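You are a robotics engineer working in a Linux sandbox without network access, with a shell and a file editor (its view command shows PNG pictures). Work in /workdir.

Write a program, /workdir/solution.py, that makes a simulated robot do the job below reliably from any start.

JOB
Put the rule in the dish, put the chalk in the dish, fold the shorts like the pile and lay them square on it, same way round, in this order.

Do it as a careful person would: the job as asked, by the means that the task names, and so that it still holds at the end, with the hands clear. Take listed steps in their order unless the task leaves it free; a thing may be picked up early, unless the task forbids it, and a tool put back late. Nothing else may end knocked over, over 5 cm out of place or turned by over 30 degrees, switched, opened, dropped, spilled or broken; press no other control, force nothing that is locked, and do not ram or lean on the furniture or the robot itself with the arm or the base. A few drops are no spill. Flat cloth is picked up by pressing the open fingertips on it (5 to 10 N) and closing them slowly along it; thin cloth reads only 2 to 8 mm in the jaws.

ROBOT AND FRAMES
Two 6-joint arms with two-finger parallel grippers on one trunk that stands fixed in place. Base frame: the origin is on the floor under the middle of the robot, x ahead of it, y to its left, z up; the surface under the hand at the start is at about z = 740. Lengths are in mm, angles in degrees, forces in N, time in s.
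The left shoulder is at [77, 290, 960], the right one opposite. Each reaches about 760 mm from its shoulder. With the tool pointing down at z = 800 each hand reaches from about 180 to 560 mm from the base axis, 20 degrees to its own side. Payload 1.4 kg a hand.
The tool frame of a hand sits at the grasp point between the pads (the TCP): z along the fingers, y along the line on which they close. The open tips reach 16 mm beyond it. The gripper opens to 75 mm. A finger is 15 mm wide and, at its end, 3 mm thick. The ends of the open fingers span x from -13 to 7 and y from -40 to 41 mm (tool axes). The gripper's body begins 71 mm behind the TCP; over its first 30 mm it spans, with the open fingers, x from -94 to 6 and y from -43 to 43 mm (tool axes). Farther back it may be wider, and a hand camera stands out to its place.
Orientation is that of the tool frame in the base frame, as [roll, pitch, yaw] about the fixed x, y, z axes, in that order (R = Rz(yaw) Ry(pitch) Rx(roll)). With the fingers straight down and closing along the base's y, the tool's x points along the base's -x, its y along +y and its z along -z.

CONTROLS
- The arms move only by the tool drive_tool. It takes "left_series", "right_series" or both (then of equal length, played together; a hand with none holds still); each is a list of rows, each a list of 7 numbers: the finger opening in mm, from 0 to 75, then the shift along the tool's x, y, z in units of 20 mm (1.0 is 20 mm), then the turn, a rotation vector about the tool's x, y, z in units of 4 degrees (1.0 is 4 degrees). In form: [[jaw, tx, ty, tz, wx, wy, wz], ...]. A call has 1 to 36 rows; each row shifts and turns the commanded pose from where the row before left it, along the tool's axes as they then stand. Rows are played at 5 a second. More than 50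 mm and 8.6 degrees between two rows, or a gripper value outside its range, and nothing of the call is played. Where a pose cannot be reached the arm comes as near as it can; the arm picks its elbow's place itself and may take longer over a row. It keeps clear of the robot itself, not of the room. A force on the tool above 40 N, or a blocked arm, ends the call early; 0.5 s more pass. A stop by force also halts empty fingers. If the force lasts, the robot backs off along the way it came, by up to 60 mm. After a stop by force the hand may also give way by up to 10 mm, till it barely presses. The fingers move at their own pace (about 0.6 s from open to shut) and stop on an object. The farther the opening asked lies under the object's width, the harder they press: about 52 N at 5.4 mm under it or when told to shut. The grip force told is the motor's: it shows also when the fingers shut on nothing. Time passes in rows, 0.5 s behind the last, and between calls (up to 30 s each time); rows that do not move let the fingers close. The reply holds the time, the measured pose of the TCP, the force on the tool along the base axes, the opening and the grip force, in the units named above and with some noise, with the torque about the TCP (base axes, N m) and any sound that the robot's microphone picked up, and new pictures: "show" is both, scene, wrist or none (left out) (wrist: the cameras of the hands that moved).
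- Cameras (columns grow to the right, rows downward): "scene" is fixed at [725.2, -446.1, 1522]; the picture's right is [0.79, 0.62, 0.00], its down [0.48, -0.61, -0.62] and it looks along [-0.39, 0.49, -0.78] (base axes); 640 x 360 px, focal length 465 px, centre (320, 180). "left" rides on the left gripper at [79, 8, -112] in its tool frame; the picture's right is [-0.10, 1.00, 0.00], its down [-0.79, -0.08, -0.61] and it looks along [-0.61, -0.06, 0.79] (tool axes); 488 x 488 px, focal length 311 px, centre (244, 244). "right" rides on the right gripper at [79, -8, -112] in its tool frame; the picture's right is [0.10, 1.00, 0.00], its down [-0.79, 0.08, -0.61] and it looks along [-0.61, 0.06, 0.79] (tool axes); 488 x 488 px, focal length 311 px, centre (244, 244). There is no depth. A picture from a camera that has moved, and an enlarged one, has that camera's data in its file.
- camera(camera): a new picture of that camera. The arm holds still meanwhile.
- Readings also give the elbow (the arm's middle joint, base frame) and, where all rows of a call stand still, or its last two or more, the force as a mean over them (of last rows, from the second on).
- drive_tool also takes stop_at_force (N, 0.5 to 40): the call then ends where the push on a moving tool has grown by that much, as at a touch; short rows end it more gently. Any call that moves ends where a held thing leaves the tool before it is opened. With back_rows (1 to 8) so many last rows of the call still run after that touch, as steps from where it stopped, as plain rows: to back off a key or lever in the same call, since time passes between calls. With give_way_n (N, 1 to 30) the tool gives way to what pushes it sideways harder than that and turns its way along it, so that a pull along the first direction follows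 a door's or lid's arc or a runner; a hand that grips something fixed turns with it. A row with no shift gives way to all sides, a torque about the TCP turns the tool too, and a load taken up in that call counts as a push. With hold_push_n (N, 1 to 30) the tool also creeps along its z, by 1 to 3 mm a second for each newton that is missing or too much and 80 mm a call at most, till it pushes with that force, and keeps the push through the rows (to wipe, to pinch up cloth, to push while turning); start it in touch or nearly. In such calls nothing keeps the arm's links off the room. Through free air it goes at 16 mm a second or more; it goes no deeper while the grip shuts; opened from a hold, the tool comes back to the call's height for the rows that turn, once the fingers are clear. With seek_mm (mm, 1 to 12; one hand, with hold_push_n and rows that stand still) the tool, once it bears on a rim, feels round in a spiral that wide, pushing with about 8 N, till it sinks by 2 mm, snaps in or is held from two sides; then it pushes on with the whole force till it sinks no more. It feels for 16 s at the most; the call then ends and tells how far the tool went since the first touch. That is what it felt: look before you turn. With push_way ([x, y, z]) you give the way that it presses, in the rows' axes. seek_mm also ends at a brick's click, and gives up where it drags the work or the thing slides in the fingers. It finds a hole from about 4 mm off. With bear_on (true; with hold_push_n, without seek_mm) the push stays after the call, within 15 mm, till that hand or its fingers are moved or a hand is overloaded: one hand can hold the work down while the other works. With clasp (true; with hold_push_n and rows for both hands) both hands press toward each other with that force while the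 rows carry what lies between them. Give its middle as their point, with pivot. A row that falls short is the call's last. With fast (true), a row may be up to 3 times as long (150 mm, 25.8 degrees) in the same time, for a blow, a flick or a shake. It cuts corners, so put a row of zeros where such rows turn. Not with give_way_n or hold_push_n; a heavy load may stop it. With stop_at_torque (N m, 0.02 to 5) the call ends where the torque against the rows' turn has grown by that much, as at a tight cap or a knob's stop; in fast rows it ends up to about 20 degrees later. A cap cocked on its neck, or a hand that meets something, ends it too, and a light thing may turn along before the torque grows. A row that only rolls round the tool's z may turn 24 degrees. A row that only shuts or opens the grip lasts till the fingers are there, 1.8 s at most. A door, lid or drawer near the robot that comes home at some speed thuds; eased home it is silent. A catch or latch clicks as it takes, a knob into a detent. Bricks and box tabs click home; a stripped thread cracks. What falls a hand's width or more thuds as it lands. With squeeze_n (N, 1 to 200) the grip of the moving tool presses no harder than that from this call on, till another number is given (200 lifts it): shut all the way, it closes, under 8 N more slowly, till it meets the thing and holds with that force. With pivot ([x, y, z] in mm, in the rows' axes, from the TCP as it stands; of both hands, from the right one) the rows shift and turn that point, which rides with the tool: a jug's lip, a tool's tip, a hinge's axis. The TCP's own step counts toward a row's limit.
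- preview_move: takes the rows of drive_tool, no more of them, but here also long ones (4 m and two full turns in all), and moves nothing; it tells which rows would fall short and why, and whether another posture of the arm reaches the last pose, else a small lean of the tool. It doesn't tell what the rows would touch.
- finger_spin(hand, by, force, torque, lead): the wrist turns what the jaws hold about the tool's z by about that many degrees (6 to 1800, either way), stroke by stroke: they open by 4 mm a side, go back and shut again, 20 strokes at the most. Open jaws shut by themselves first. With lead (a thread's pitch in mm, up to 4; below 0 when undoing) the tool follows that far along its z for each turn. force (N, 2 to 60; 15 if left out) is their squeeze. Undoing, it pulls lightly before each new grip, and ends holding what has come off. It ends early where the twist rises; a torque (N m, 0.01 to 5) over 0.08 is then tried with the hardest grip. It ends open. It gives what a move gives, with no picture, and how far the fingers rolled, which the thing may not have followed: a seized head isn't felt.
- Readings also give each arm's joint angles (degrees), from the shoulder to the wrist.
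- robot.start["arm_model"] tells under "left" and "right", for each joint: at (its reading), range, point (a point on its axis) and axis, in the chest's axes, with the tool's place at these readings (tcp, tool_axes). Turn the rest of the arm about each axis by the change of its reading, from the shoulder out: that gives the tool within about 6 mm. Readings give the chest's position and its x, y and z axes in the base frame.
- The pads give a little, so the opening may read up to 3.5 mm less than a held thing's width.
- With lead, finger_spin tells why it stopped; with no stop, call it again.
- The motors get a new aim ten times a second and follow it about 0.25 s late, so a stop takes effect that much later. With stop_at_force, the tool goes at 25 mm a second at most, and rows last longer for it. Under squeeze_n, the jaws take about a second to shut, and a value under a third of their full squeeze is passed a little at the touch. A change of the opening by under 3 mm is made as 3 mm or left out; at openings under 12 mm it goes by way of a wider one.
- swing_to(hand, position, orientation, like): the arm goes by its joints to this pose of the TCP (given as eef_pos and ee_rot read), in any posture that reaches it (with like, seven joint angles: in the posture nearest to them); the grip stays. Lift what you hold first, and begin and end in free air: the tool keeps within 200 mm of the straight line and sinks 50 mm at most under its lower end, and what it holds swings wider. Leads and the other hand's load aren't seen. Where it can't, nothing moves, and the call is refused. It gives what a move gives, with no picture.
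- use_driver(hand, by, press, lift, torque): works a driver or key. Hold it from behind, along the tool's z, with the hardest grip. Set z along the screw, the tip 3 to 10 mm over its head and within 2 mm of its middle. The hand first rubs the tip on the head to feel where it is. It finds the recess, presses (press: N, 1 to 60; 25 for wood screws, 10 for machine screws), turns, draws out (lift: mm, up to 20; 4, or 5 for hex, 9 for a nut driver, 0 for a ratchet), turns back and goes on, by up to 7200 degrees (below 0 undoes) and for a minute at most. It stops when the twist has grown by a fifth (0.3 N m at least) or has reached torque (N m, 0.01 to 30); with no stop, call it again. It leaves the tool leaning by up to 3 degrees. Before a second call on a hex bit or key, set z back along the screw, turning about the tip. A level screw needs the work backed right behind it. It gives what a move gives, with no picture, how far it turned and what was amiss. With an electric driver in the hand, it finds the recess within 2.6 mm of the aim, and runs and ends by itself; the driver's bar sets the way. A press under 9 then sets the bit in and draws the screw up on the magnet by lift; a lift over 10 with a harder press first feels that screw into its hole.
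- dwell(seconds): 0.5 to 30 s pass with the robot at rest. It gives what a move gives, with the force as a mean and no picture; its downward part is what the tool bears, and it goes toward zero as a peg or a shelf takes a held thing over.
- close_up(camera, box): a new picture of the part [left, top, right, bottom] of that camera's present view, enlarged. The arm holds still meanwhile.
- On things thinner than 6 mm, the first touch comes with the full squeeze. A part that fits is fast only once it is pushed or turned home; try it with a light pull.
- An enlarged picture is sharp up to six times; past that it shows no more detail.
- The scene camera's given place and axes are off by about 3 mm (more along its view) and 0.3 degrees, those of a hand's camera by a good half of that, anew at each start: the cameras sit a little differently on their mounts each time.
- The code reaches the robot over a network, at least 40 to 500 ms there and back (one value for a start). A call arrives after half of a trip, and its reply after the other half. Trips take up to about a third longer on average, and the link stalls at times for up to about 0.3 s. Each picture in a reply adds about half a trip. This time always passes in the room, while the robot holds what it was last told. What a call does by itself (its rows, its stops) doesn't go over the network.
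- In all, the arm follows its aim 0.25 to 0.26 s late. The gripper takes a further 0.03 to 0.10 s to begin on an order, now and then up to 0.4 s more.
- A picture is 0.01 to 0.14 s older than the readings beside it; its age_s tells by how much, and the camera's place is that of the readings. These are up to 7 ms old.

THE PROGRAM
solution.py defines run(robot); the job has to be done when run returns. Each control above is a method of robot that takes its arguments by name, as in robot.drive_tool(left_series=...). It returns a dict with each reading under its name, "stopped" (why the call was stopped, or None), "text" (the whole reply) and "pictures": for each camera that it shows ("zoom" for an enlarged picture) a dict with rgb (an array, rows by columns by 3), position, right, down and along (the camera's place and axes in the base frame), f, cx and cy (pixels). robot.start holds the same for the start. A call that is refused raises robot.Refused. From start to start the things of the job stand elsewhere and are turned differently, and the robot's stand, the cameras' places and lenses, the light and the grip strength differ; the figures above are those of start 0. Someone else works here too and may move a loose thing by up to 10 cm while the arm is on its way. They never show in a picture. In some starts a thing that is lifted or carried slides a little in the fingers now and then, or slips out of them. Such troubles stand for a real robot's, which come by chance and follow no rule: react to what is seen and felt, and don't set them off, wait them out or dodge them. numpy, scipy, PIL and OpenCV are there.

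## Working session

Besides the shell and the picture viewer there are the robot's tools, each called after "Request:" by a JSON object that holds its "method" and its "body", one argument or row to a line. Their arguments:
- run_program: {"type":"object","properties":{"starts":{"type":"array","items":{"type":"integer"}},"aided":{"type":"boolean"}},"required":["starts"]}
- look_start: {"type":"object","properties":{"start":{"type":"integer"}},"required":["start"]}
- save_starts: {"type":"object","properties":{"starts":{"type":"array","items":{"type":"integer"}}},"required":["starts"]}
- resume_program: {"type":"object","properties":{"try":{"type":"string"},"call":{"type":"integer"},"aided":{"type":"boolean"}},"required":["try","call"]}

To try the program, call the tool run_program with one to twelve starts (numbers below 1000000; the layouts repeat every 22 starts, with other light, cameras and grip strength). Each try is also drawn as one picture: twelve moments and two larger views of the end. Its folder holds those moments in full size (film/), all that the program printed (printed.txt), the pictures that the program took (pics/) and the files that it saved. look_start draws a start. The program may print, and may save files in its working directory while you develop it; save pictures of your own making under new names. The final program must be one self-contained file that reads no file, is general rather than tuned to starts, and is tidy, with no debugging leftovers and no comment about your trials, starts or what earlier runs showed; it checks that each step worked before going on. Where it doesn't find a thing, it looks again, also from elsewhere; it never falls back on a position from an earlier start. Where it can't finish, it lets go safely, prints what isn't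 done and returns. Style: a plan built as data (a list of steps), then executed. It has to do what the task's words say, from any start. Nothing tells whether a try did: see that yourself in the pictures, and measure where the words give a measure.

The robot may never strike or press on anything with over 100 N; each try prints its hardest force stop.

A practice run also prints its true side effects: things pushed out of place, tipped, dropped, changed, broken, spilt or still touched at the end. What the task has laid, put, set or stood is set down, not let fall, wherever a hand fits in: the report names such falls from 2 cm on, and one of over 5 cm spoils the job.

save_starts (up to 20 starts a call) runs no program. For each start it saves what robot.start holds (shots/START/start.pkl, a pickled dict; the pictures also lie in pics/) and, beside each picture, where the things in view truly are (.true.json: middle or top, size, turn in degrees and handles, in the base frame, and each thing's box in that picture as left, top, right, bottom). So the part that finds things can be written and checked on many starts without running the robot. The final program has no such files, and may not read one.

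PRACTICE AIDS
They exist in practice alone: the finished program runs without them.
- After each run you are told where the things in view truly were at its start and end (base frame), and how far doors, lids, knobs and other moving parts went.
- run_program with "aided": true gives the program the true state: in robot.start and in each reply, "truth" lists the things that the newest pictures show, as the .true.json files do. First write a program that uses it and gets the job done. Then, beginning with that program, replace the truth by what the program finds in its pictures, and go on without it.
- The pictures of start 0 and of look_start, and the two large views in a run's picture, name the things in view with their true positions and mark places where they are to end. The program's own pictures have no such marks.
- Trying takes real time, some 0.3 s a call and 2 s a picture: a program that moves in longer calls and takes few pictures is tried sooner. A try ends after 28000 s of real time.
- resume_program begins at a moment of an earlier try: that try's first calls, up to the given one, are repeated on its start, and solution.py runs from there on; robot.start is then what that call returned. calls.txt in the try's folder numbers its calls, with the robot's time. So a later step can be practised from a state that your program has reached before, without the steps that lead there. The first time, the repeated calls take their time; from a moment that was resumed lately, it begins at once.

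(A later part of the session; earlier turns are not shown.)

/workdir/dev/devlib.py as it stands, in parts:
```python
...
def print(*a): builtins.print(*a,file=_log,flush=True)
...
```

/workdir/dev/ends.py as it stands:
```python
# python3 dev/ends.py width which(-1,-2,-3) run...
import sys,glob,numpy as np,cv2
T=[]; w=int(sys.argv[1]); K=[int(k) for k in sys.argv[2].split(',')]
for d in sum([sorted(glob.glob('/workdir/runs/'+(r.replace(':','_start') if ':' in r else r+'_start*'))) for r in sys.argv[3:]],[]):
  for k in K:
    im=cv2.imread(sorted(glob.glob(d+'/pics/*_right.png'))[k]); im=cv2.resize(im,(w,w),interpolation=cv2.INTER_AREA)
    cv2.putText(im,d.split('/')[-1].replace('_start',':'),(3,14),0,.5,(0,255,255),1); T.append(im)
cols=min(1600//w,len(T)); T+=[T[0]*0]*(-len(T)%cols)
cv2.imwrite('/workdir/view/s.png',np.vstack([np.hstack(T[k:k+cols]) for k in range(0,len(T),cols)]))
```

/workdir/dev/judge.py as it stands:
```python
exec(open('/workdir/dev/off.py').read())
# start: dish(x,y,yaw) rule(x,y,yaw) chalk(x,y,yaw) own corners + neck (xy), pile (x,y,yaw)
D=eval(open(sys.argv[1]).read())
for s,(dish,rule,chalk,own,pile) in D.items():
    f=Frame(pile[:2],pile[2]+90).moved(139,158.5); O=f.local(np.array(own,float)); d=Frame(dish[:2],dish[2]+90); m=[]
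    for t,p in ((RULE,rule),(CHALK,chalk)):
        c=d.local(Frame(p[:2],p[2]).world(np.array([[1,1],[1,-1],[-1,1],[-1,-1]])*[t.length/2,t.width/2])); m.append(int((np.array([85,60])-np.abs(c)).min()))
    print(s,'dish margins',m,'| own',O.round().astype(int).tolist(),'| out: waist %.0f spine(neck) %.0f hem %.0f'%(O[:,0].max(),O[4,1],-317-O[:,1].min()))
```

```bash
cd /workdir && cat > dev/j069.txt <<'E'
{398:((293,205,-95),(291,183,-5),(297,230,-4),[[551,-880],[559,-905],[619,-788],[608,-786],[599,-598]],(474,-754,-83)),
399:((281,158,-112),(272,139,157),(292,184,158),[[488,-928],[508,-937],[550,-829],[538,-840],[532,-651]],(414,-811,-84)),
400:((315,178,-119),(303,157,151),(328,198,-29),[[492,-916],[495,-945],[564,-842],[557,-842],[581,-654]],(429,-788,-95)),
401:((287,146,-92),(285,125,-2),(299,171,178),[[567,-922],[577,-951],[636,-828],[623,-836],[614,-645]],(495,-812,-82)),
402:((286,237,-90),(287,216,-179),(285,261,-180),[[476,-878],[489,-903],[574,-785],[572,-778],[584,-590]],(446,-730,-95)),
403:((242,111,-93),(251,88,-3),(274,137,-2),[[509,-971],[525,-973],[598,-840],[591,-850],[582,-655]],(457,-823,-87)),
404:((354,227,-69),(360,209,20),(347,246,20),[[521,-868],[528,-908],[592,-792],[583,-776],[585,-594]],(457,-749,-89)),
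405:((297,225,-97),(295,202,174),(295,248,173),[[561,-879],[578,-895],[641,-762],[635,-772],[617,-579]],(497,-740,-84)),
406:((304,177,-68),(312,158,22),(292,202,22),[[588,-904],[606,-910],[657,-766],[650,-788],[614,-596]],(522,-780,-82)),
407:((268,128,-81),(273,106,8),(268,157,-172),[[444,-951],[458,-978],[532,-848],[526,-851],[517,-657]],(383,-818,-83)),
408:((257,96,-90),(271,73,0),(278,122,1),[[426,-956],[426,-996],[536,-899],[532,-888],[586,-709]],(425,-818,-108)),
410:((254,108,-85),(269,87,-174),(266,133,-175),[[495,-939],[501,-977],[584,-861],[573,-866],[590,-672]],(448,-824,-95))}
E
python3 dev/judge.py dev/j069.txt; python3 dev/ends.py 400 -1 069
```

```text
398 dish margins [22, 23] | own [[-78, -293], [-73, -319], [1, -210], [-10, -207], [4, -19]] | out: waist 4 spine(neck) -19 hem 2
399 dish margins [21, 20] | own [[-78, -283], [-59, -294], [-6, -191], [-19, -200], [-5, -12]] | out: waist -5 spine(neck) -12 hem -23
400 dish margins [22, 25] | own [[-65, -281], [-60, -309], [0, -201], [-7, -201], [1, -12]] | out: waist 1 spine(neck) -12 hem -8
401 dish margins [21, 23] | own [[-83, -277], [-77, -308], [-2, -194], [-16, -200], [2, -10]] | out: waist 2 spine(neck) -10 hem -9
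402 dish margins [21, 25] | own [[-96, -303], [-81, -327], [-7, -202], [-9, -195], [-14, -7]] | out: waist -7 spine(neck) -7 hem 10
403 dish margins [12, 16] | own [[-95, -309], [-79, -312], [1, -183], [-7, -192], [-5, 3]] | out: waist 1 spine(neck) 3 hem -5
404 dish margins [21, 28] | own [[-77, -279], [-71, -319], [-5, -204], [-13, -188], [-8, -6]] | out: waist -5 spine(neck) -6 hem 2
405 dish margins [21, 26] | own [[-90, -303], [-75, -321], [2, -195], [-5, -205], [-3, -11]] | out: waist 2 spine(neck) -11 hem 4
406 dish margins [22, 21] | own [[-91, -290], [-74, -299], [-3, -163], [-13, -184], [-22, 11]] | out: waist -3 spine(neck) 11 hem -18
407 dish margins [20, 19] | own [[-95, -298], [-84, -326], [5, -206], [-1, -209], [14, -15]] | out: waist 14 spine(neck) -15 hem 9
408 dish margins [8, 22] | own [[-95, -289], [-83, -327], [-8, -201], [-16, -192], [-20, -5]] | out: waist -8 spine(neck) -5 hem 10
410 dish margins [9, 25] | own [[-82, -269], [-73, -306], [0, -184], [-11, -189], [-11, 5]] | out: waist -0 spine(neck) 5 hem -11
```

View /workdir/view/s.png

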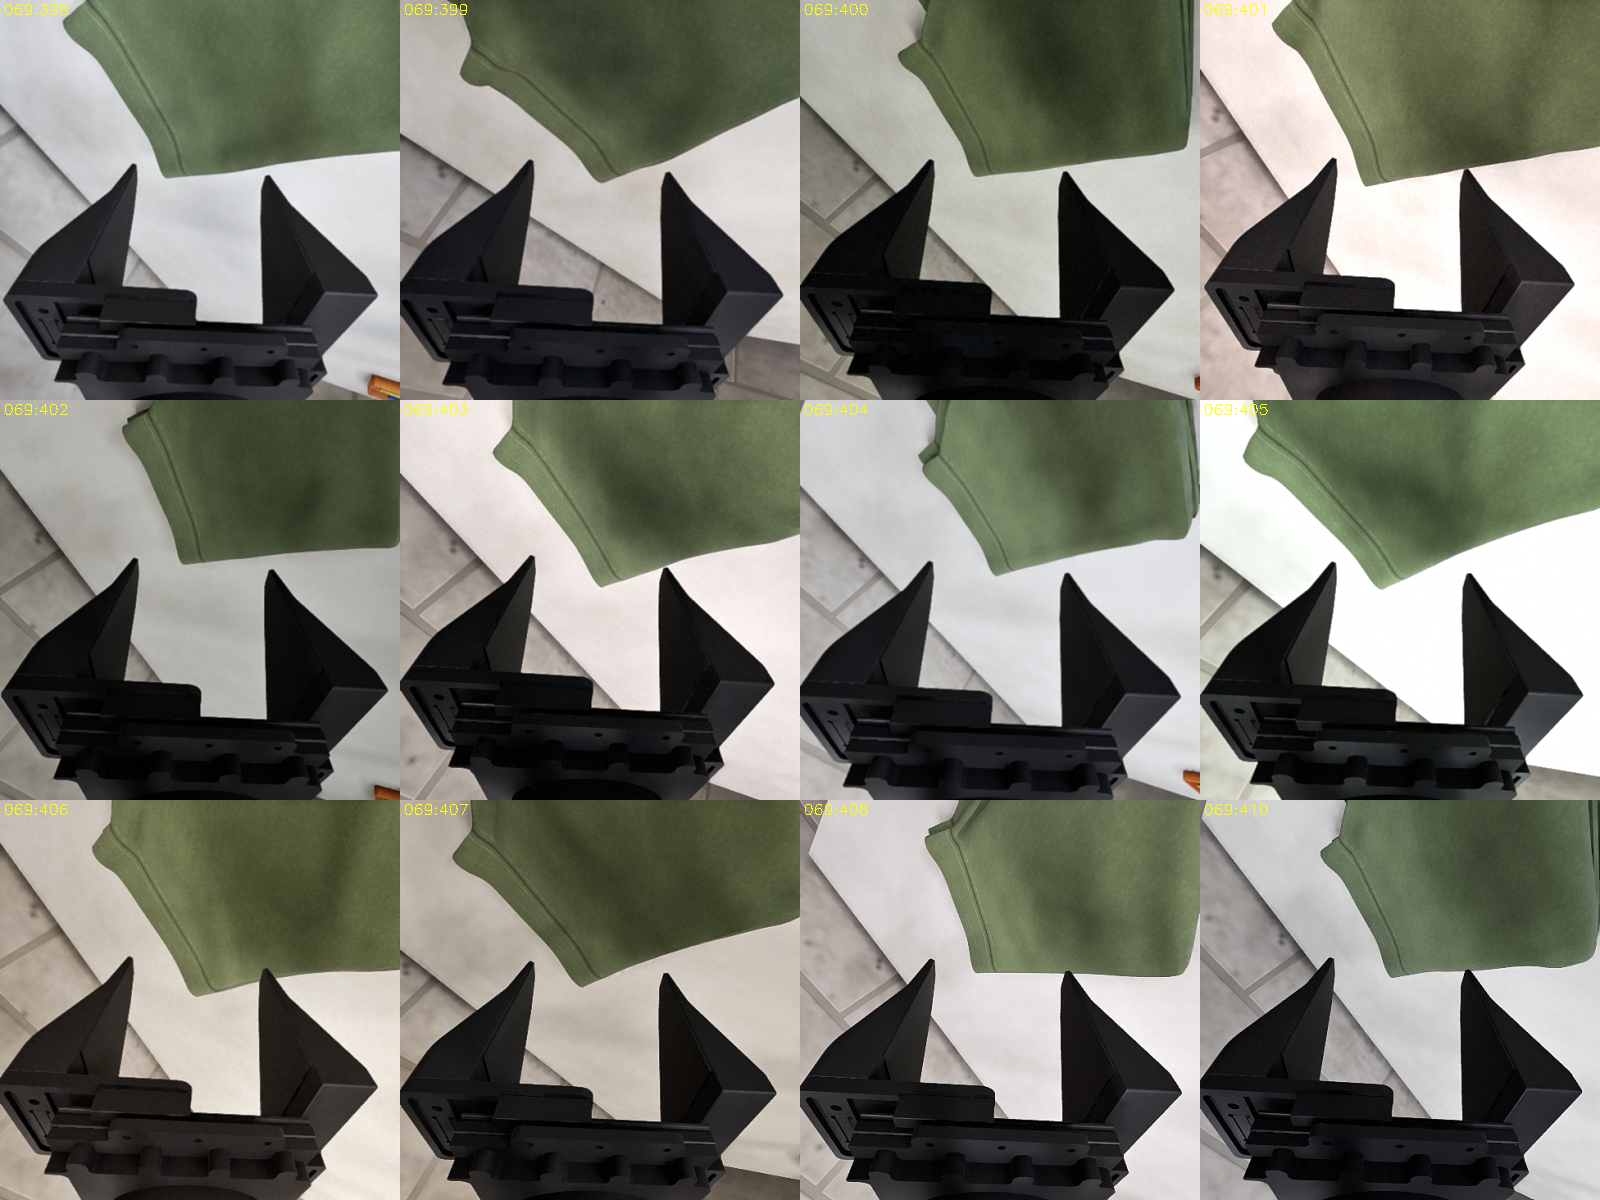

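```bash
cd /workdir && ls runs/069_start399/film; python3 - <<'E'
import glob,cv2,numpy as np
T=[]
for d in sorted(glob.glob('runs/069_start*')):
    im=cv2.imread(d+'/film.png'); print(im.shape,end=' ')
E
python3 dev/ends.py 400 -3 069; cp view/s.png view/s2.png
```

```text
00_0s.png
01_26s.png
02_52s.png
03_96s.png
04_121s.png
05_154s.png
06_198s.png
07_255s.png
08_304s.png
09_380s.png
10_399s.png
11_454s.png
(1000, 1280, 3) (1000, 1280, 3) (1000, 1280, 3) (1000, 1280, 3) (1000, 1280, 3) (1000, 1280, 3) (1000, 1280, 3) (1000, 1280, 3) (1000, 1280, 3) (1000, 1280, 3) (1000, 1280, 3) (1000, 1280, 3) 
```

View /workdir/runs/069_start399/film.png

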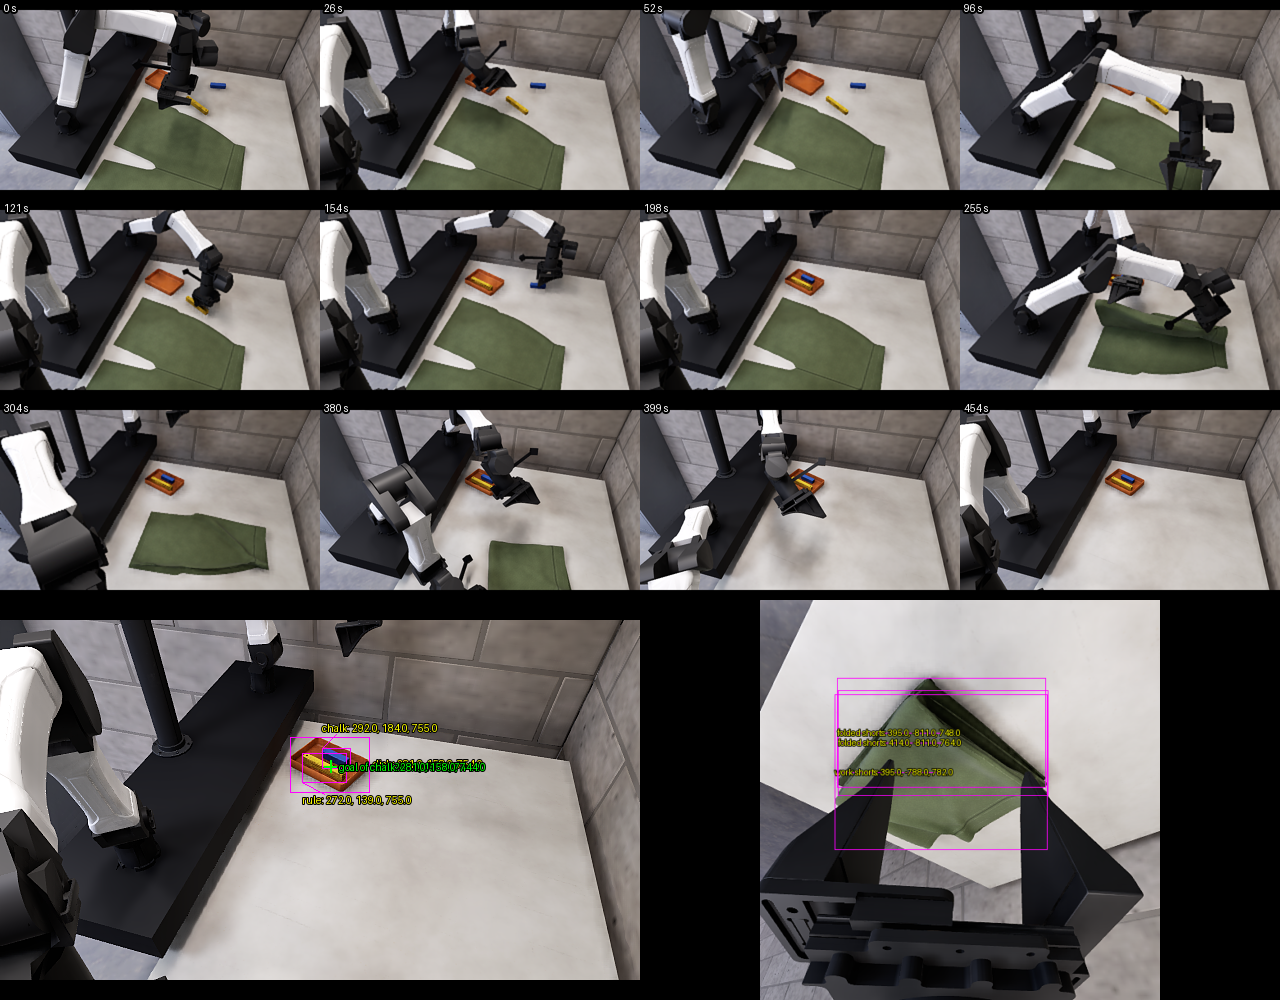

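```bash
cd /workdir && cat > dev/endfilm.py <<'E'
import glob,cv2,numpy as np,sys
T=[]
for d in sorted(glob.glob('/workdir/runs/%s_start*'%sys.argv[1])):
    im=cv2.imread(d+'/film.png')[600:1000,760:1160].copy(); cv2.putText(im,d.split('start')[-1],(3,14),0,.5,(0,255,255),1); T.append(im)
T+=[T[0]*0]*(-len(T)%4)
cv2.imwrite('/workdir/view/s.png',np.vstack([np.hstack(T[k:k+4]) for k in range(0,len(T),4)]))
E
python3 dev/endfilm.py 069
```

```text
(no output)
```

View /workdir/view/s.png

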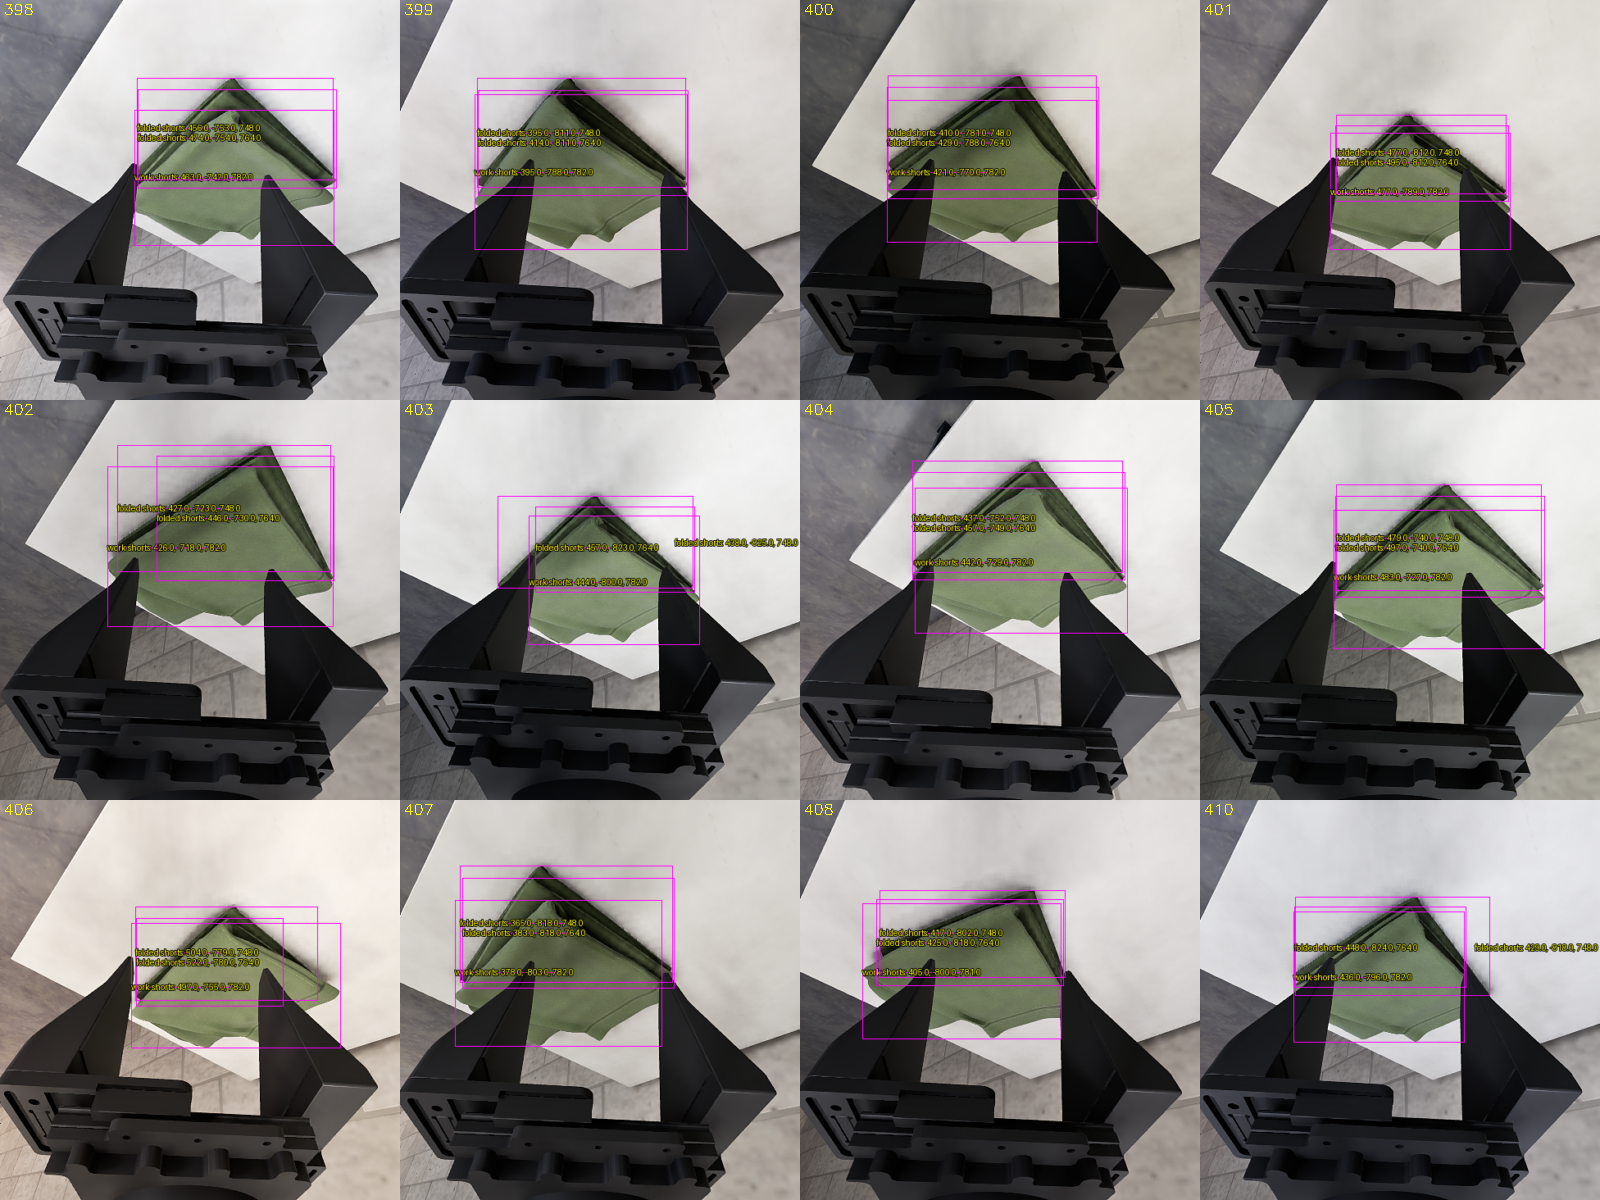

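Request:
{"method": "run_program", "body": {
  "starts": [409,411,412,413,414,415,416,417,418,419,430,432]
}}

```text
start 409: the program ran to its end; ended at 400 s after 229 calls; force stops 0; side effects: none; picture: runs/070_start409/film.png
truly, at the start (base frame, mm): rule middle [511.0, 176.0, 751.0], turned -79.0 degrees; crew dish top [379.0, 224.0, 744.0], turned -97.0 degrees; chalk middle [648.0, 224.0, 751.0], turned 158.0 degrees; work shorts middle [518.0, -210.0, 743.0], its own corners (two of the hem, then the upper outer ends) [[309.0, 127.0, 746.0], [253.0, -505.0, 746.0], [741.0, -428.0, 747.0], [775.0, -37.0, 751.0]], the middle of its top edge [759.0, -231.0, 742.0], 100% lying open; dish middle [379.0, 224.0, 754.0], turned -97.0 degrees
truly, at the end (base frame, mm): rule middle [372.0, 200.0, 755.0], turned -8.0 degrees; crew dish top [379.0, 224.0, 744.0], turned -97.0 degrees; chalk middle [387.0, 250.0, 755.0], turned 172.0 degrees; work shorts middle [463.0, -714.0, 782.0], its own corners (two of the hem, then the upper outer ends) [[540.0, -851.0, 773.0], [542.0, -894.0, 763.0], [616.0, -777.0, 776.0], [601.0, -768.0, 793.0]], the middle of its top edge [613.0, -582.0, 784.0], 31% lying open; dish middle [379.0, 224.0, 754.0], turned -97.0 degrees; folded shorts middle [472.0, -729.0, 764.0], turned -91.0 degrees; folded shorts middle [452.0, -729.0, 748.0], turned -93.0 degrees
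The job is done.

start 411: the program ran to its end; ended at 453 s after 228 calls; force stops 0; side effects: none; picture: runs/070_start411/film.png
truly, at the start (base frame, mm): rule middle [545.0, 255.0, 751.0], turned 124.0 degrees; crew dish top [301.0, 183.0, 744.0], turned -90.0 degrees; chalk middle [520.0, 63.0, 751.0], turned -24.0 degrees; work shorts middle [468.0, -260.0, 743.0], its own corners (two of the hem, then the upper outer ends) [[259.0, 77.0, 746.0], [203.0, -555.0, 746.0], [691.0, -479.0, 747.0], [725.0, -87.0, 751.0]], the middle of its top edge [709.0, -281.0, 742.0], 100% lying open; dish middle [301.0, 183.0, 754.0], turned -90.0 degrees
truly, at the end (base frame, mm): rule middle [301.0, 157.0, 755.0], turned 179.0 degrees; crew dish top [301.0, 183.0, 744.0], turned -90.0 degrees; chalk middle [301.0, 206.0, 755.0], turned -1.0 degrees; work shorts middle [418.0, -776.0, 782.0], its own corners (two of the hem, then the upper outer ends) [[497.0, -917.0, 773.0], [500.0, -953.0, 770.0], [571.0, -828.0, 775.0], [556.0, -838.0, 799.0]], the middle of its top edge [566.0, -648.0, 793.0], 31% lying open; dish middle [301.0, 183.0, 754.0], turned -90.0 degrees; folded shorts middle [430.0, -796.0, 764.0], turned -89.0 degrees; folded shorts middle [410.0, -799.0, 748.0], turned -91.0 degrees
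The job is done.

start 412: the program ran to its end; ended at 449 s after 229 calls; force stops 0; side effects: none; picture: runs/070_start412/film.png
truly, at the start (base frame, mm): rule middle [488.0, 181.0, 751.0], turned 59.0 degrees; crew dish top [339.0, 175.0, 744.0], turned -100.0 degrees; chalk middle [604.0, 141.0, 751.0], turned 16.0 degrees; work shorts middle [468.0, -260.0, 743.0], its own corners (two of the hem, then the upper outer ends) [[259.0, 77.0, 746.0], [203.0, -555.0, 746.0], [691.0, -479.0, 747.0], [725.0, -87.0, 751.0]], the middle of its top edge [709.0, -281.0, 742.0], 100% lying open; dish middle [339.0, 175.0, 754.0], turned -100.0 degrees
truly, at the end (base frame, mm): rule middle [333.0, 153.0, 755.0], turned -9.0 degrees; crew dish top [339.0, 174.0, 744.0], turned -100.0 degrees; chalk middle [341.0, 196.0, 755.0], turned -9.0 degrees; work shorts middle [445.0, -753.0, 782.0], its own corners (two of the hem, then the upper outer ends) [[513.0, -895.0, 773.0], [514.0, -931.0, 770.0], [589.0, -826.0, 775.0], [578.0, -831.0, 799.0]], the middle of its top edge [608.0, -643.0, 791.0], 30% lying open; dish middle [339.0, 174.0, 754.0], turned -100.0 degrees; folded shorts middle [456.0, -772.0, 764.0], turned -96.0 degrees; folded shorts middle [438.0, -764.0, 748.0], turned -99.0 degrees
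The job is done.

start 413: the program ran to its end; ended at 420 s after 229 calls; force stops 0; side effects: none; picture: runs/070_start413/film.png
truly, at the start (base frame, mm): rule middle [414.0, 109.0, 751.0], turned -93.0 degrees; chalk middle [483.0, 79.0, 751.0], turned -121.0 degrees; work shorts middle [418.0, -310.0, 743.0], its own corners (two of the hem, then the upper outer ends) [[209.0, 27.0, 746.0], [153.0, -605.0, 746.0], [641.0, -528.0, 747.0], [675.0, -137.0, 751.0]], the middle of its top edge [659.0, -331.0, 742.0], 100% lying open; dish middle [276.0, 115.0, 754.0], turned -97.0 degrees
truly, at the end (base frame, mm): rule middle [273.0, 94.0, 755.0], turned -7.0 degrees; crew dish top [275.0, 115.0, 744.0], turned -97.0 degrees; chalk middle [280.0, 139.0, 755.0], turned 175.0 degrees; work shorts middle [336.0, -785.0, 782.0], its own corners (two of the hem, then the upper outer ends) [[385.0, -945.0, 773.0], [399.0, -963.0, 777.0], [486.0, -842.0, 774.0], [479.0, -863.0, 790.0]], the middle of its top edge [496.0, -669.0, 791.0], 31% lying open; folded shorts middle [354.0, -804.0, 764.0], turned -93.0 degrees; dish middle [275.0, 115.0, 754.0], turned -97.0 degrees; folded shorts middle [333.0, -800.0, 748.0], turned -96.0 degrees
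The job is done.

start 414: the program ran to its end; ended at 480 s after 271 calls; force stops 0; side effects: none; picture: runs/070_start414/film.png
truly, at the start (base frame, mm): rule middle [530.0, 338.0, 751.0], turned 17.0 degrees; crew dish top [345.0, 335.0, 744.0], turned -91.0 degrees; chalk middle [656.0, 228.0, 751.0], turned -162.0 degrees; work shorts middle [518.0, -110.0, 743.0], its own corners (two of the hem, then the upper outer ends) [[309.0, 227.0, 746.0], [253.0, -405.0, 746.0], [741.0, -329.0, 747.0], [775.0, 63.0, 751.0]], the middle of its top edge [759.0, -131.0, 742.0], 100% lying open; dish middle [345.0, 335.0, 754.0], turned -91.0 degrees
truly, at the end (base frame, mm): rule middle [341.0, 316.0, 755.0], turned 0.0 degrees; crew dish top [346.0, 335.0, 744.0], turned -91.0 degrees; chalk middle [352.0, 362.0, 755.0], turned 180.0 degrees; work shorts middle [486.0, -583.0, 782.0], its own corners (two of the hem, then the upper outer ends) [[533.0, -735.0, 773.0], [536.0, -770.0, 766.0], [626.0, -661.0, 773.0], [608.0, -671.0, 785.0]], the middle of its top edge [656.0, -484.0, 795.0], 31% lying open; dish middle [346.0, 335.0, 754.0], turned -91.0 degrees; folded shorts middle [489.0, -598.0, 764.0], turned -97.0 degrees; folded shorts middle [472.0, -589.0, 748.0], turned -100.0 degrees
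The job is done.

start 415: the program ran to its end; ended at 444 s after 228 calls; force stops 0; side effects: none; picture: runs/070_start415/film.png
truly, at the start (base frame, mm): rule middle [486.0, 111.0, 751.0], turned -120.0 degrees; crew dish top [245.0, 120.0, 744.0], turned -95.0 degrees; chalk middle [622.0, 16.0, 751.0], turned 125.0 degrees; work shorts middle [418.0, -310.0, 743.0], its own corners (two of the hem, then the upper outer ends) [[209.0, 27.0, 746.0], [153.0, -605.0, 746.0], [641.0, -529.0, 747.0], [675.0, -137.0, 751.0]], the middle of its top edge [659.0, -331.0, 742.0], 100% lying open; dish middle [245.0, 120.0, 754.0], turned -95.0 degrees
truly, at the end (base frame, mm): rule middle [255.0, 98.0, 755.0], turned 175.0 degrees; crew dish top [245.0, 120.0, 744.0], turned -95.0 degrees; chalk middle [268.0, 145.0, 755.0], turned 175.0 degrees; work shorts middle [382.0, -782.0, 782.0], its own corners (two of the hem, then the upper outer ends) [[455.0, -922.0, 773.0], [468.0, -946.0, 775.0], [535.0, -834.0, 773.0], [524.0, -857.0, 786.0]], the middle of its top edge [534.0, -661.0, 791.0], 30% lying open; dish middle [245.0, 120.0, 754.0], turned -95.0 degrees; folded shorts middle [392.0, -803.0, 764.0], turned -88.0 degrees; folded shorts middle [373.0, -806.0, 748.0], turned -91.0 degrees
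The job is done.

start 416: the program ran to its end; ended at 431 s after 225 calls; force stops 0; side effects: none; picture: runs/070_start416/film.png
truly, at the start (base frame, mm): rule middle [494.0, 129.0, 751.0], turned -135.0 degrees; crew dish top [318.0, 181.0, 744.0], turned -79.0 degrees; chalk middle [597.0, 140.0, 751.0], turned -81.0 degrees; work shorts middle [468.0, -260.0, 743.0], its own corners (two of the hem, then the upper outer ends) [[259.0, 77.0, 746.0], [203.0, -555.0, 746.0], [691.0, -479.0, 747.0], [725.0, -87.0, 751.0]], the middle of its top edge [709.0, -281.0, 742.0], 100% lying open; dish middle [318.0, 181.0, 754.0], turned -79.0 degrees
truly, at the end (base frame, mm): rule middle [324.0, 159.0, 755.0], turned -168.0 degrees; crew dish top [318.0, 181.0, 744.0], turned -79.0 degrees; chalk middle [314.0, 203.0, 755.0], turned -168.0 degrees; work shorts middle [395.0, -773.0, 782.0], its own corners (two of the hem, then the upper outer ends) [[473.0, -916.0, 773.0], [490.0, -942.0, 770.0], [543.0, -829.0, 775.0], [537.0, -833.0, 798.0]], the middle of its top edge [539.0, -641.0, 789.0], 30% lying open; dish middle [318.0, 181.0, 754.0], turned -79.0 degrees; folded shorts middle [409.0, -798.0, 764.0], turned -88.0 degrees; folded shorts middle [390.0, -800.0, 748.0], turned -91.0 degrees
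The job is done.

start 417: the program ran to its end; ended at 384 s after 221 calls; force stops 0; side effects: none; picture: runs/070_start417/film.png
truly, at the start (base frame, mm): rule middle [522.0, 95.0, 751.0], turned 63.0 degrees; crew dish top [313.0, 167.0, 744.0], turned -86.0 degrees; chalk middle [537.0, 212.0, 751.0], turned -61.0 degrees; work shorts middle [468.0, -260.0, 743.0], its own corners (two of the hem, then the upper outer ends) [[259.0, 77.0, 746.0], [203.0, -555.0, 746.0], [691.0, -479.0, 747.0], [725.0, -87.0, 751.0]], the middle of its top edge [709.0, -281.0, 742.0], 100% lying open; dish middle [313.0, 167.0, 754.0], turned -86.0 degrees
truly, at the end (base frame, mm): rule middle [312.0, 145.0, 755.0], turned 4.0 degrees; crew dish top [313.0, 167.0, 744.0], turned -86.0 degrees; chalk middle [310.0, 190.0, 755.0], turned 3.0 degrees; work shorts middle [448.0, -768.0, 782.0], its own corners (two of the hem, then the upper outer ends) [[532.0, -908.0, 773.0], [540.0, -939.0, 772.0], [605.0, -815.0, 775.0], [591.0, -819.0, 794.0]], the middle of its top edge [588.0, -628.0, 792.0], 31% lying open; dish middle [313.0, 167.0, 754.0], turned -86.0 degrees; folded shorts middle [460.0, -787.0, 764.0], turned -85.0 degrees; folded shorts middle [442.0, -787.0, 748.0], turned -88.0 degrees
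The job is done.

start 418: the program ran to its end; ended at 207 s after 116 calls; force stops 0; side effects: rule was let fall 5 cm into its place; picture: runs/070_start418/film.png
truly, at the start (base frame, mm): rule middle [520.0, 260.0, 751.0], turned 97.0 degrees; crew dish top [311.0, 161.0, 744.0], turned -105.0 degrees; chalk middle [643.0, 185.0, 751.0], turned -4.0 degrees; work shorts middle [468.0, -260.0, 743.0], its own corners (two of the hem, then the upper outer ends) [[259.0, 77.0, 746.0], [203.0, -555.0, 746.0], [691.0, -479.0, 747.0], [725.0, -87.0, 751.0]], the middle of its top edge [709.0, -281.0, 742.0], 100% lying open; dish middle [311.0, 161.0, 754.0], turned -105.0 degrees
truly, at the end (base frame, mm): rule middle [431.0, 203.0, 748.0], turned 109.0 degrees; crew dish top [310.0, 163.0, 744.0], turned -105.0 degrees; chalk middle [643.0, 185.0, 751.0], turned -4.0 degrees; work shorts middle [468.0, -260.0, 743.0], its own corners (two of the hem, then the upper outer ends) [[259.0, 77.0, 746.0], [203.0, -555.0, 746.0], [691.0, -479.0, 747.0], [725.0, -87.0, 751.0]], the middle of its top edge [709.0, -281.0, 742.0], 100% lying open; dish middle [310.0, 163.0, 754.0], turned -105.0 degrees; folded shorts middle [391.0, -780.0, 764.0], turned -86.0 degrees; folded shorts middle [372.0, -780.0, 748.0], turned -88.0 degrees
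Stopped, because the rule does not get into the dish. Not done: put the rule in the dish; put the chalk in the dish; make room at the side of the shorts; fold the shorts lengthwise; check that fold; measure the pile; make way for the tow; fold the shorts across; check that fold; lay the shorts on the pile; check the pile; check the dish.

start 419: the program ran to its end; ended at 464 s after 228 calls; force stops 0; side effects: none; picture: runs/070_start419/film.png
truly, at the start (base frame, mm): rule middle [445.0, 168.0, 751.0], turned -75.0 degrees; crew dish top [302.0, 200.0, 744.0], turned -68.0 degrees; chalk middle [596.0, 211.0, 751.0], turned 155.0 degrees; work shorts middle [468.0, -260.0, 743.0], its own corners (two of the hem, then the upper outer ends) [[259.0, 77.0, 746.0], [203.0, -555.0, 746.0], [691.0, -479.0, 747.0], [725.0, -87.0, 751.0]], the middle of its top edge [709.0, -281.0, 742.0], 100% lying open; dish middle [302.0, 200.0, 754.0], turned -68.0 degrees
truly, at the end (base frame, mm): rule middle [310.0, 177.0, 755.0], turned 22.0 degrees; crew dish top [303.0, 200.0, 744.0], turned -68.0 degrees; chalk middle [290.0, 223.0, 755.0], turned -158.0 degrees; work shorts middle [442.0, -730.0, 782.0], its own corners (two of the hem, then the upper outer ends) [[510.0, -892.0, 771.0], [518.0, -908.0, 781.0], [590.0, -791.0, 776.0], [580.0, -793.0, 797.0]], the middle of its top edge [596.0, -602.0, 788.0], 31% lying open; dish middle [303.0, 200.0, 754.0], turned -68.0 degrees; folded shorts middle [454.0, -746.0, 764.0], turned -94.0 degrees; folded shorts middle [433.0, -741.0, 748.0], turned -96.0 degrees
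The job is done.

start 430: the program ran to its end; ended at 452 s after 275 calls; force stops 0; side effects: none; picture: runs/070_start430/film.png
truly, at the start (base frame, mm): rule middle [494.0, 162.0, 751.0], turned -37.0 degrees; crew dish top [257.0, 96.0, 744.0], turned -90.0 degrees; chalk middle [501.0, 13.0, 751.0], turned 19.0 degrees; work shorts middle [418.0, -310.0, 743.0], its own corners (two of the hem, then the upper outer ends) [[209.0, 27.0, 746.0], [153.0, -605.0, 746.0], [641.0, -529.0, 747.0], [675.0, -137.0, 751.0]], the middle of its top edge [659.0, -331.0, 742.0], 100% lying open; dish middle [257.0, 96.0, 754.0], turned -90.0 degrees
truly, at the end (base frame, mm): rule middle [276.0, 74.0, 755.0], turned 0.0 degrees; crew dish top [257.0, 96.0, 744.0], turned -90.0 degrees; chalk middle [274.0, 123.0, 755.0], turned 1.0 degrees; work shorts middle [412.0, -798.0, 782.0], its own corners (two of the hem, then the upper outer ends) [[430.0, -974.0, 774.0], [442.0, -987.0, 786.0], [541.0, -888.0, 775.0], [533.0, -896.0, 794.0]], the middle of its top edge [589.0, -710.0, 788.0], 30% lying open; dish middle [257.0, 96.0, 754.0], turned -90.0 degrees; folded shorts middle [425.0, -818.0, 764.0], turned -108.0 degrees; folded shorts middle [417.0, -802.0, 748.0], turned -110.0 degrees
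The job is done.

start 432: the program ran to its end; ended at 464 s after 253 calls; force stops 0; side effects: none; picture: runs/070_start432/film.png
truly, at the start (base frame, mm): rule middle [547.0, 47.0, 751.0], turned -101.0 degrees; crew dish top [254.0, 108.0, 744.0], turned -85.0 degrees; chalk middle [479.0, 39.0, 751.0], turned -127.0 degrees; work shorts middle [418.0, -310.0, 743.0], its own corners (two of the hem, then the upper outer ends) [[209.0, 27.0, 746.0], [153.0, -605.0, 746.0], [641.0, -529.0, 747.0], [675.0, -137.0, 751.0]], the middle of its top edge [659.0, -331.0, 742.0], 100% lying open; dish middle [254.0, 108.0, 754.0], turned -85.0 degrees
truly, at the end (base frame, mm): rule middle [266.0, 86.0, 755.0], turned -173.0 degrees; crew dish top [254.0, 108.0, 744.0], turned -85.0 degrees; chalk middle [263.0, 132.0, 755.0], turned -174.0 degrees; work shorts middle [436.0, -804.0, 782.0], its own corners (two of the hem, then the upper outer ends) [[498.0, -955.0, 773.0], [499.0, -988.0, 773.0], [585.0, -857.0, 774.0], [570.0, -880.0, 786.0]], the middle of its top edge [586.0, -683.0, 790.0], 30% lying open; dish middle [254.0, 108.0, 754.0], turned -85.0 degrees; folded shorts middle [448.0, -824.0, 764.0], turned -95.0 degrees; folded shorts middle [429.0, -818.0, 748.0], turned -98.0 degrees
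The job is done.
```

```bash
cd /workdir && cat src/e_things.py; sed -n 55,120p runs/070_start418/calls.txt | cut -c1-200; ls runs/070_start418/pics | grep png | tr '\n' ' '
```

```text
# ---------------------------------------------------------------- looking the table over

class Job:
    """The hands, and what is known of the table."""

    def __init__(self, robot):
        self.hands = Hands(robot)
        self.places = {}      # last seen frame of each small thing
        self.in_dish = []     # those that have been put in the dish
        self.shorts = None    # their shape
        self.frame = None     # where they lie
        self.grips = {}       # where the hands are to take them
        self.pile = None


def look_at_corners(hands, outline, inset=110):
    sights = []
    for side, sign in zip(SIDES, (1, -1)):
        for ahead in (-1, 1):
            corner = raised(outline[(outline @ [ahead, sign]).argmax()], TABLE)
            sights += hands.look_at(side, corner, [-inset * ahead, -inset * sign, 330])
        hands.park(side)
    return sights


def survey(job):
    """Looks the table over from many postures, which also tells how far the arms' readings are off."""
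    hands = job.hands
    hands.park(*SIDES)
    sights = hands.look('scene', *SIDES)
    for side in SIDES:
        for view in SURVEY[side]:
            hands.travel(**{side: Pose(np.array(view[:3]), tool_axes(*view[3:]), 75)})
            sights += hands.look(side)
        hands.park(side)
    calibrate(sights)
    for inset in (110, 200):
        outline = next(iter(patches(sights)), None)
        if outline is None:
            raise Failed('no cloth is to be seen')
        sights += look_at_corners(hands, outline, inset)
        tree = cKDTree(patches(sights)[0])
        calibrate(sights, lambda points: tree.query(points)[0] < 15, (12, 8, 5, 5))
        job.shorts = Shorts(patches(sights)[0])
        if job.shorts.lie_open:
            job.frame = job.shorts.frame
            for thing in (RULE, CHALK, DISH):
                job.places[thing] = spot(sights, thing)
            return
    raise Failed('the shorts do not lie open and flat with their legs toward the robot')


# ---------------------------------------------------------------- rule and chalk

Hold = namedtuple('Hold', 'pitch along')


def spot(sights, thing, z=TABLE):
    """Where the nearest of the sights that show a thing whole has it, or None."""
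    seen = [(norm(raised(frame.origin, z) - sight.place) / sight.focal, frame)
            for sight in sights for frame in [sight.box(thing, z)] if frame]
    return min(seen, key=lambda pair: pair[0])[1] if seen else None


def find(job, *things):
    """Looks for things with the empty left hand where they were last seen, then with the scene camera too all over."""
    found = {}
    for thing in things:
        last = job.places[thing]
        targets = [(last.origin, [])] if last else []
        targets += [((x, y), ['scene']) for y in (200, -50) for x in (330, 600)]
        views = list(product(targets, ([-80, 0, 330], [60, -130, 330])))
        while thing not in found:
            if not views:
                raise Failed(f'the {thing.name} is not to be seen')
            (target, cameras), offset = views.pop(0)
            sights = job.hands.look_at('left', raised(target, TABLE), offset) + job.hands.look(*cameras)
            found.update({other: frame for other in things for frame in [spot(sights, other)] if frame})
    job.places.update(found)


def corners_in_dish(job, thing):
    """A thing's corners in the frame of the dish, or None if it does not lie within it."""
    corners = np.array([[1, 1], [1, -1], [-1, 1], [-1, -1]]) * [thing.length / 2, thing.width / 2]
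    corners = job.places[DISH].local(job.places[thing].world(corners))
    return corners if (np.abs(corners) < [DISH.length / 2 + 5, DISH.width / 2 + 3]).all() else None


def grasp(arm, frame, z, alongs=(0,), pitch=0.):
    """The least leaning pose whose fingers close across frame, and how it holds what lies there."""
    choices = []
    for way in (frame, frame.moved(turn=180)):
        for along in alongs:
            tip = raised(way.world([along, 0]), z)
            lean = arm.lean(tip, way.angle, pitch, level=3., floor=z + 20)
            if lean:
                pose = Pose(tip, tool_axes(way.angle, *lean), None)
                twist = np.degrees(arm.solve(tip, pose.axes)[0][5])
                cost = (lean[0] - pitch) ** 2 + 3 * lean[1] ** 2 + 2 * along ** 2 + (twist / 8) ** 2
                choices.append((cost, pose, Hold(lean[0], along)))
    if not choices:
        raise Failed(f'the left hand cannot reach {frame.origin.round()}')
    return min(choices, key=lambda choice: choice[0])[1:]


def pick_up(job, thing):
    """Closes in on a thing under the hand's eye and lifts it. Tells how it is held, or None."""
    hands, arm = job.hands, job.hands.arms['left']
    alongs = np.linspace(-1, 1, 7) * (thing.length / 2 - 12)
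    floor = TABLE + (0 if corners_in_dish(job, thing) is None else DISH_FLOOR)
    for _ in range(4):
        aimed = job.places[thing]
        pose, hold = grasp(arm, aimed, floor + GRIP_HEIGHT, alongs)
        tilt = abs(pose.axes[2, 1])
        hands.travel(left=backed(pose, 60, 60, 75))
        hands.move(dict(left=[backed(pose, 20, 20 + 40 * tilt)]), rest=2)
        sight = hands.look('left')[0]
        job.places[thing] = sight.box(thing, floor) or aimed
        if norm(job.places[thing].origin - aimed.origin) < 12:
            break
    if not sight.shows(thing, job.places[thing]):
        return None
    opening = thing.width + 28 - 12 * tilt
    pose = Pose(pose.tip + raised(job.places[thing].origin - aimed.origin, 0), pose.axes, opening)
    hands.settle(left=backed(pose, 0, 24 + tilt * opening / 2, opening))
    if not hands.move(dict(left=[backed(pose, 0, tilt * opening / 3)]), 10., stop_at_force=25):
        hands.grip('left', 0, 7, squeeze_n=30)
        lifted = backed(hands.aimed('left'), 0, CARRY_HEIGHT)
        if -5 < arm.width - thing.width < 10 and not hands.move(dict(left=[lifted]), 15.) and hands.holds('left', 10):
            return hold
    return None


def lower_into_dish(job, thing, side, hold):
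    """Carries the held thing low over the table and lowers it lengthwise into one side of the dish."""
    hands, arm = job.hands, job.hands.arms['left']
    start = hands.aimed('left')
    for _ in range(3):
        dish = job.places[DISH]
        outward_by = np.clip(PLATE[0] + DISH.length / 2 - dish.origin[0], 0, (DISH.length - thing.length) / 2 - 10)
        place = dish.moved(outward_by, side * DISH.width / 5.2)
        pose, placing = grasp(arm, place, TABLE + DISH_FLOOR + GRIP_HEIGHT, [hold.along], hold.pitch)
        dip = abs(np.sin(np.radians(hold.pitch - placing.pitch))) * (thing.length / 2 + abs(hold.along))
        stopped = hands.move(dict(left=[backed(pose, 0, CARRY_HEIGHT + dip)]), 22., by_joints=True, rest=2)
        if stopped or not hands.holds('left', 10):
            return
        if hands.look('left')[0].agrees(DISH, dish):
            job.places[thing] = place
            hands.settle(12., left=backed(pose, 0, 14 + dip))
            if dip > 4:
                # Held lightly, a slanting thing swivels flat in the fingers as its low end meets the dish.
                hands.move(dict(left=[backed(pose, 0, 3)]), 6., squeeze_n=6)
            return
        if hands.move(dict(left=[start]), 22., by_joints=True):
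            return
        watched = hands.look_at('right', raised(dish.origin, TABLE), [40, -280, 330]) + hands.look('scene', 'left')
        job.places[DISH] = spot(watched, DISH) or dish
        hands.park('right')


def put_in_dish(job, thing, leave_room):
    """Puts a thing in the dish, clear of what is there. With leave_room, it has to end in one half of it."""
    hands = job.hands
    for _ in range(7):
        find(job, DISH, thing, *job.in_dish)
        corners = corners_in_dish(job, thing)
        if corners is not None and (not leave_room or np.abs(corners[:, 1].mean()) > np.ptp(corners[:, 1]) / 2):
            job.in_dish.append(thing)
            return
        taken = sum(job.places[DISH].local(job.places[other].origin)[1] for other in job.in_dish)
        hold = pick_up(job, thing)
        if hold:
            lower_into_dish(job, thing, -1 if taken >= 0 else 1, hold)
        if hands.holds('left', 10):
            hands.touch('left', 4)
        hands.grip('left', max(hands.jaws['left'], thing.width + 12))
        hands.withdraw('left')
    raise Failed(f'the {thing.name} does not get into the dish')


def check_dish(job):
    """Makes sure that what was put in the dish still lies there."""
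    find(job, DISH, *job.in_dish)
    job.hands.park('left')
    for thing in job.in_dish:
        if corners_in_dish(job, thing) is None:
            raise Failed(f'the {thing.name} is no longer in the dish')


55 109.5 s camera
56 111.2 s drive_tool
57 113.0 s drive_tool
58 116.3 s drive_tool
59 117.7 s drive_tool
60 120.2 s drive_tool
61 121.9 s drive_tool
62 123.7 s drive_tool
63 126.0 s drive_tool
64 126.2 s camera
65 128.8 s drive_tool
66 130.6 s drive_tool
67 130.8 s camera
68 132.5 s drive_tool
69 134.4 s drive_tool
70 135.9 s drive_tool
71 137.7 s drive_tool
72 139.9 s drive_tool
73 140.1 s camera
74 142.6 s drive_tool
75 144.3 s drive_tool
76 144.6 s camera
77 146.4 s drive_tool
78 148.2 s drive_tool
79 149.7 s drive_tool
80 151.5 s drive_tool
81 153.7 s drive_tool
82 153.9 s camera
83 156.5 s drive_tool
84 158.2 s drive_tool
85 158.4 s camera
86 160.2 s drive_tool
87 161.9 s drive_tool
88 163.4 s drive_tool
89 165.2 s drive_tool
90 167.4 s drive_tool
91 167.6 s camera
92 170.2 s drive_tool
93 171.9 s drive_tool
94 172.2 s camera
95 173.8 s drive_tool
96 175.7 s drive_tool
97 177.2 s drive_tool
98 179.0 s drive_tool
99 181.2 s drive_tool
100 181.5 s camera
101 184.0 s drive_tool
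102 185.8 s drive_tool
103 186.0 s camera
104 187.7 s drive_tool
105 189.5 s drive_tool
106 191.0 s drive_tool
107 192.8 s drive_tool
108 195.0 s drive_tool
109 195.2 s camera
110 197.7 s drive_tool
111 199.4 s drive_tool
112 199.7 s camera
113 201.4 s drive_tool
114 203.2 s drive_tool
115 204.8 s drive_tool
116 206.5 s drive_tool
000_left.png 000_right.png 000_scene.png 002_scene.png 003_left.png 004_right.png 006_left.png 009_left.png 011_left.png 014_left.png 017_left.png 019_left.png 022_left.png 024_left.png 028_right.png 031_right.png 033_right.png 036_right.png 038_right.png 040_right.png 044_right.png 046_right.png 051_left.png 053_left.png 058_right.png 060_right.png 064_left.png 067_left.png 071_left.png 082_left.png 086_left.png 093_left.png 096_left.png 103_left.png 107_left.png 114_left.png 117_left.png 124_left.png 128_left.png 134_left.png 138_left.png 
```

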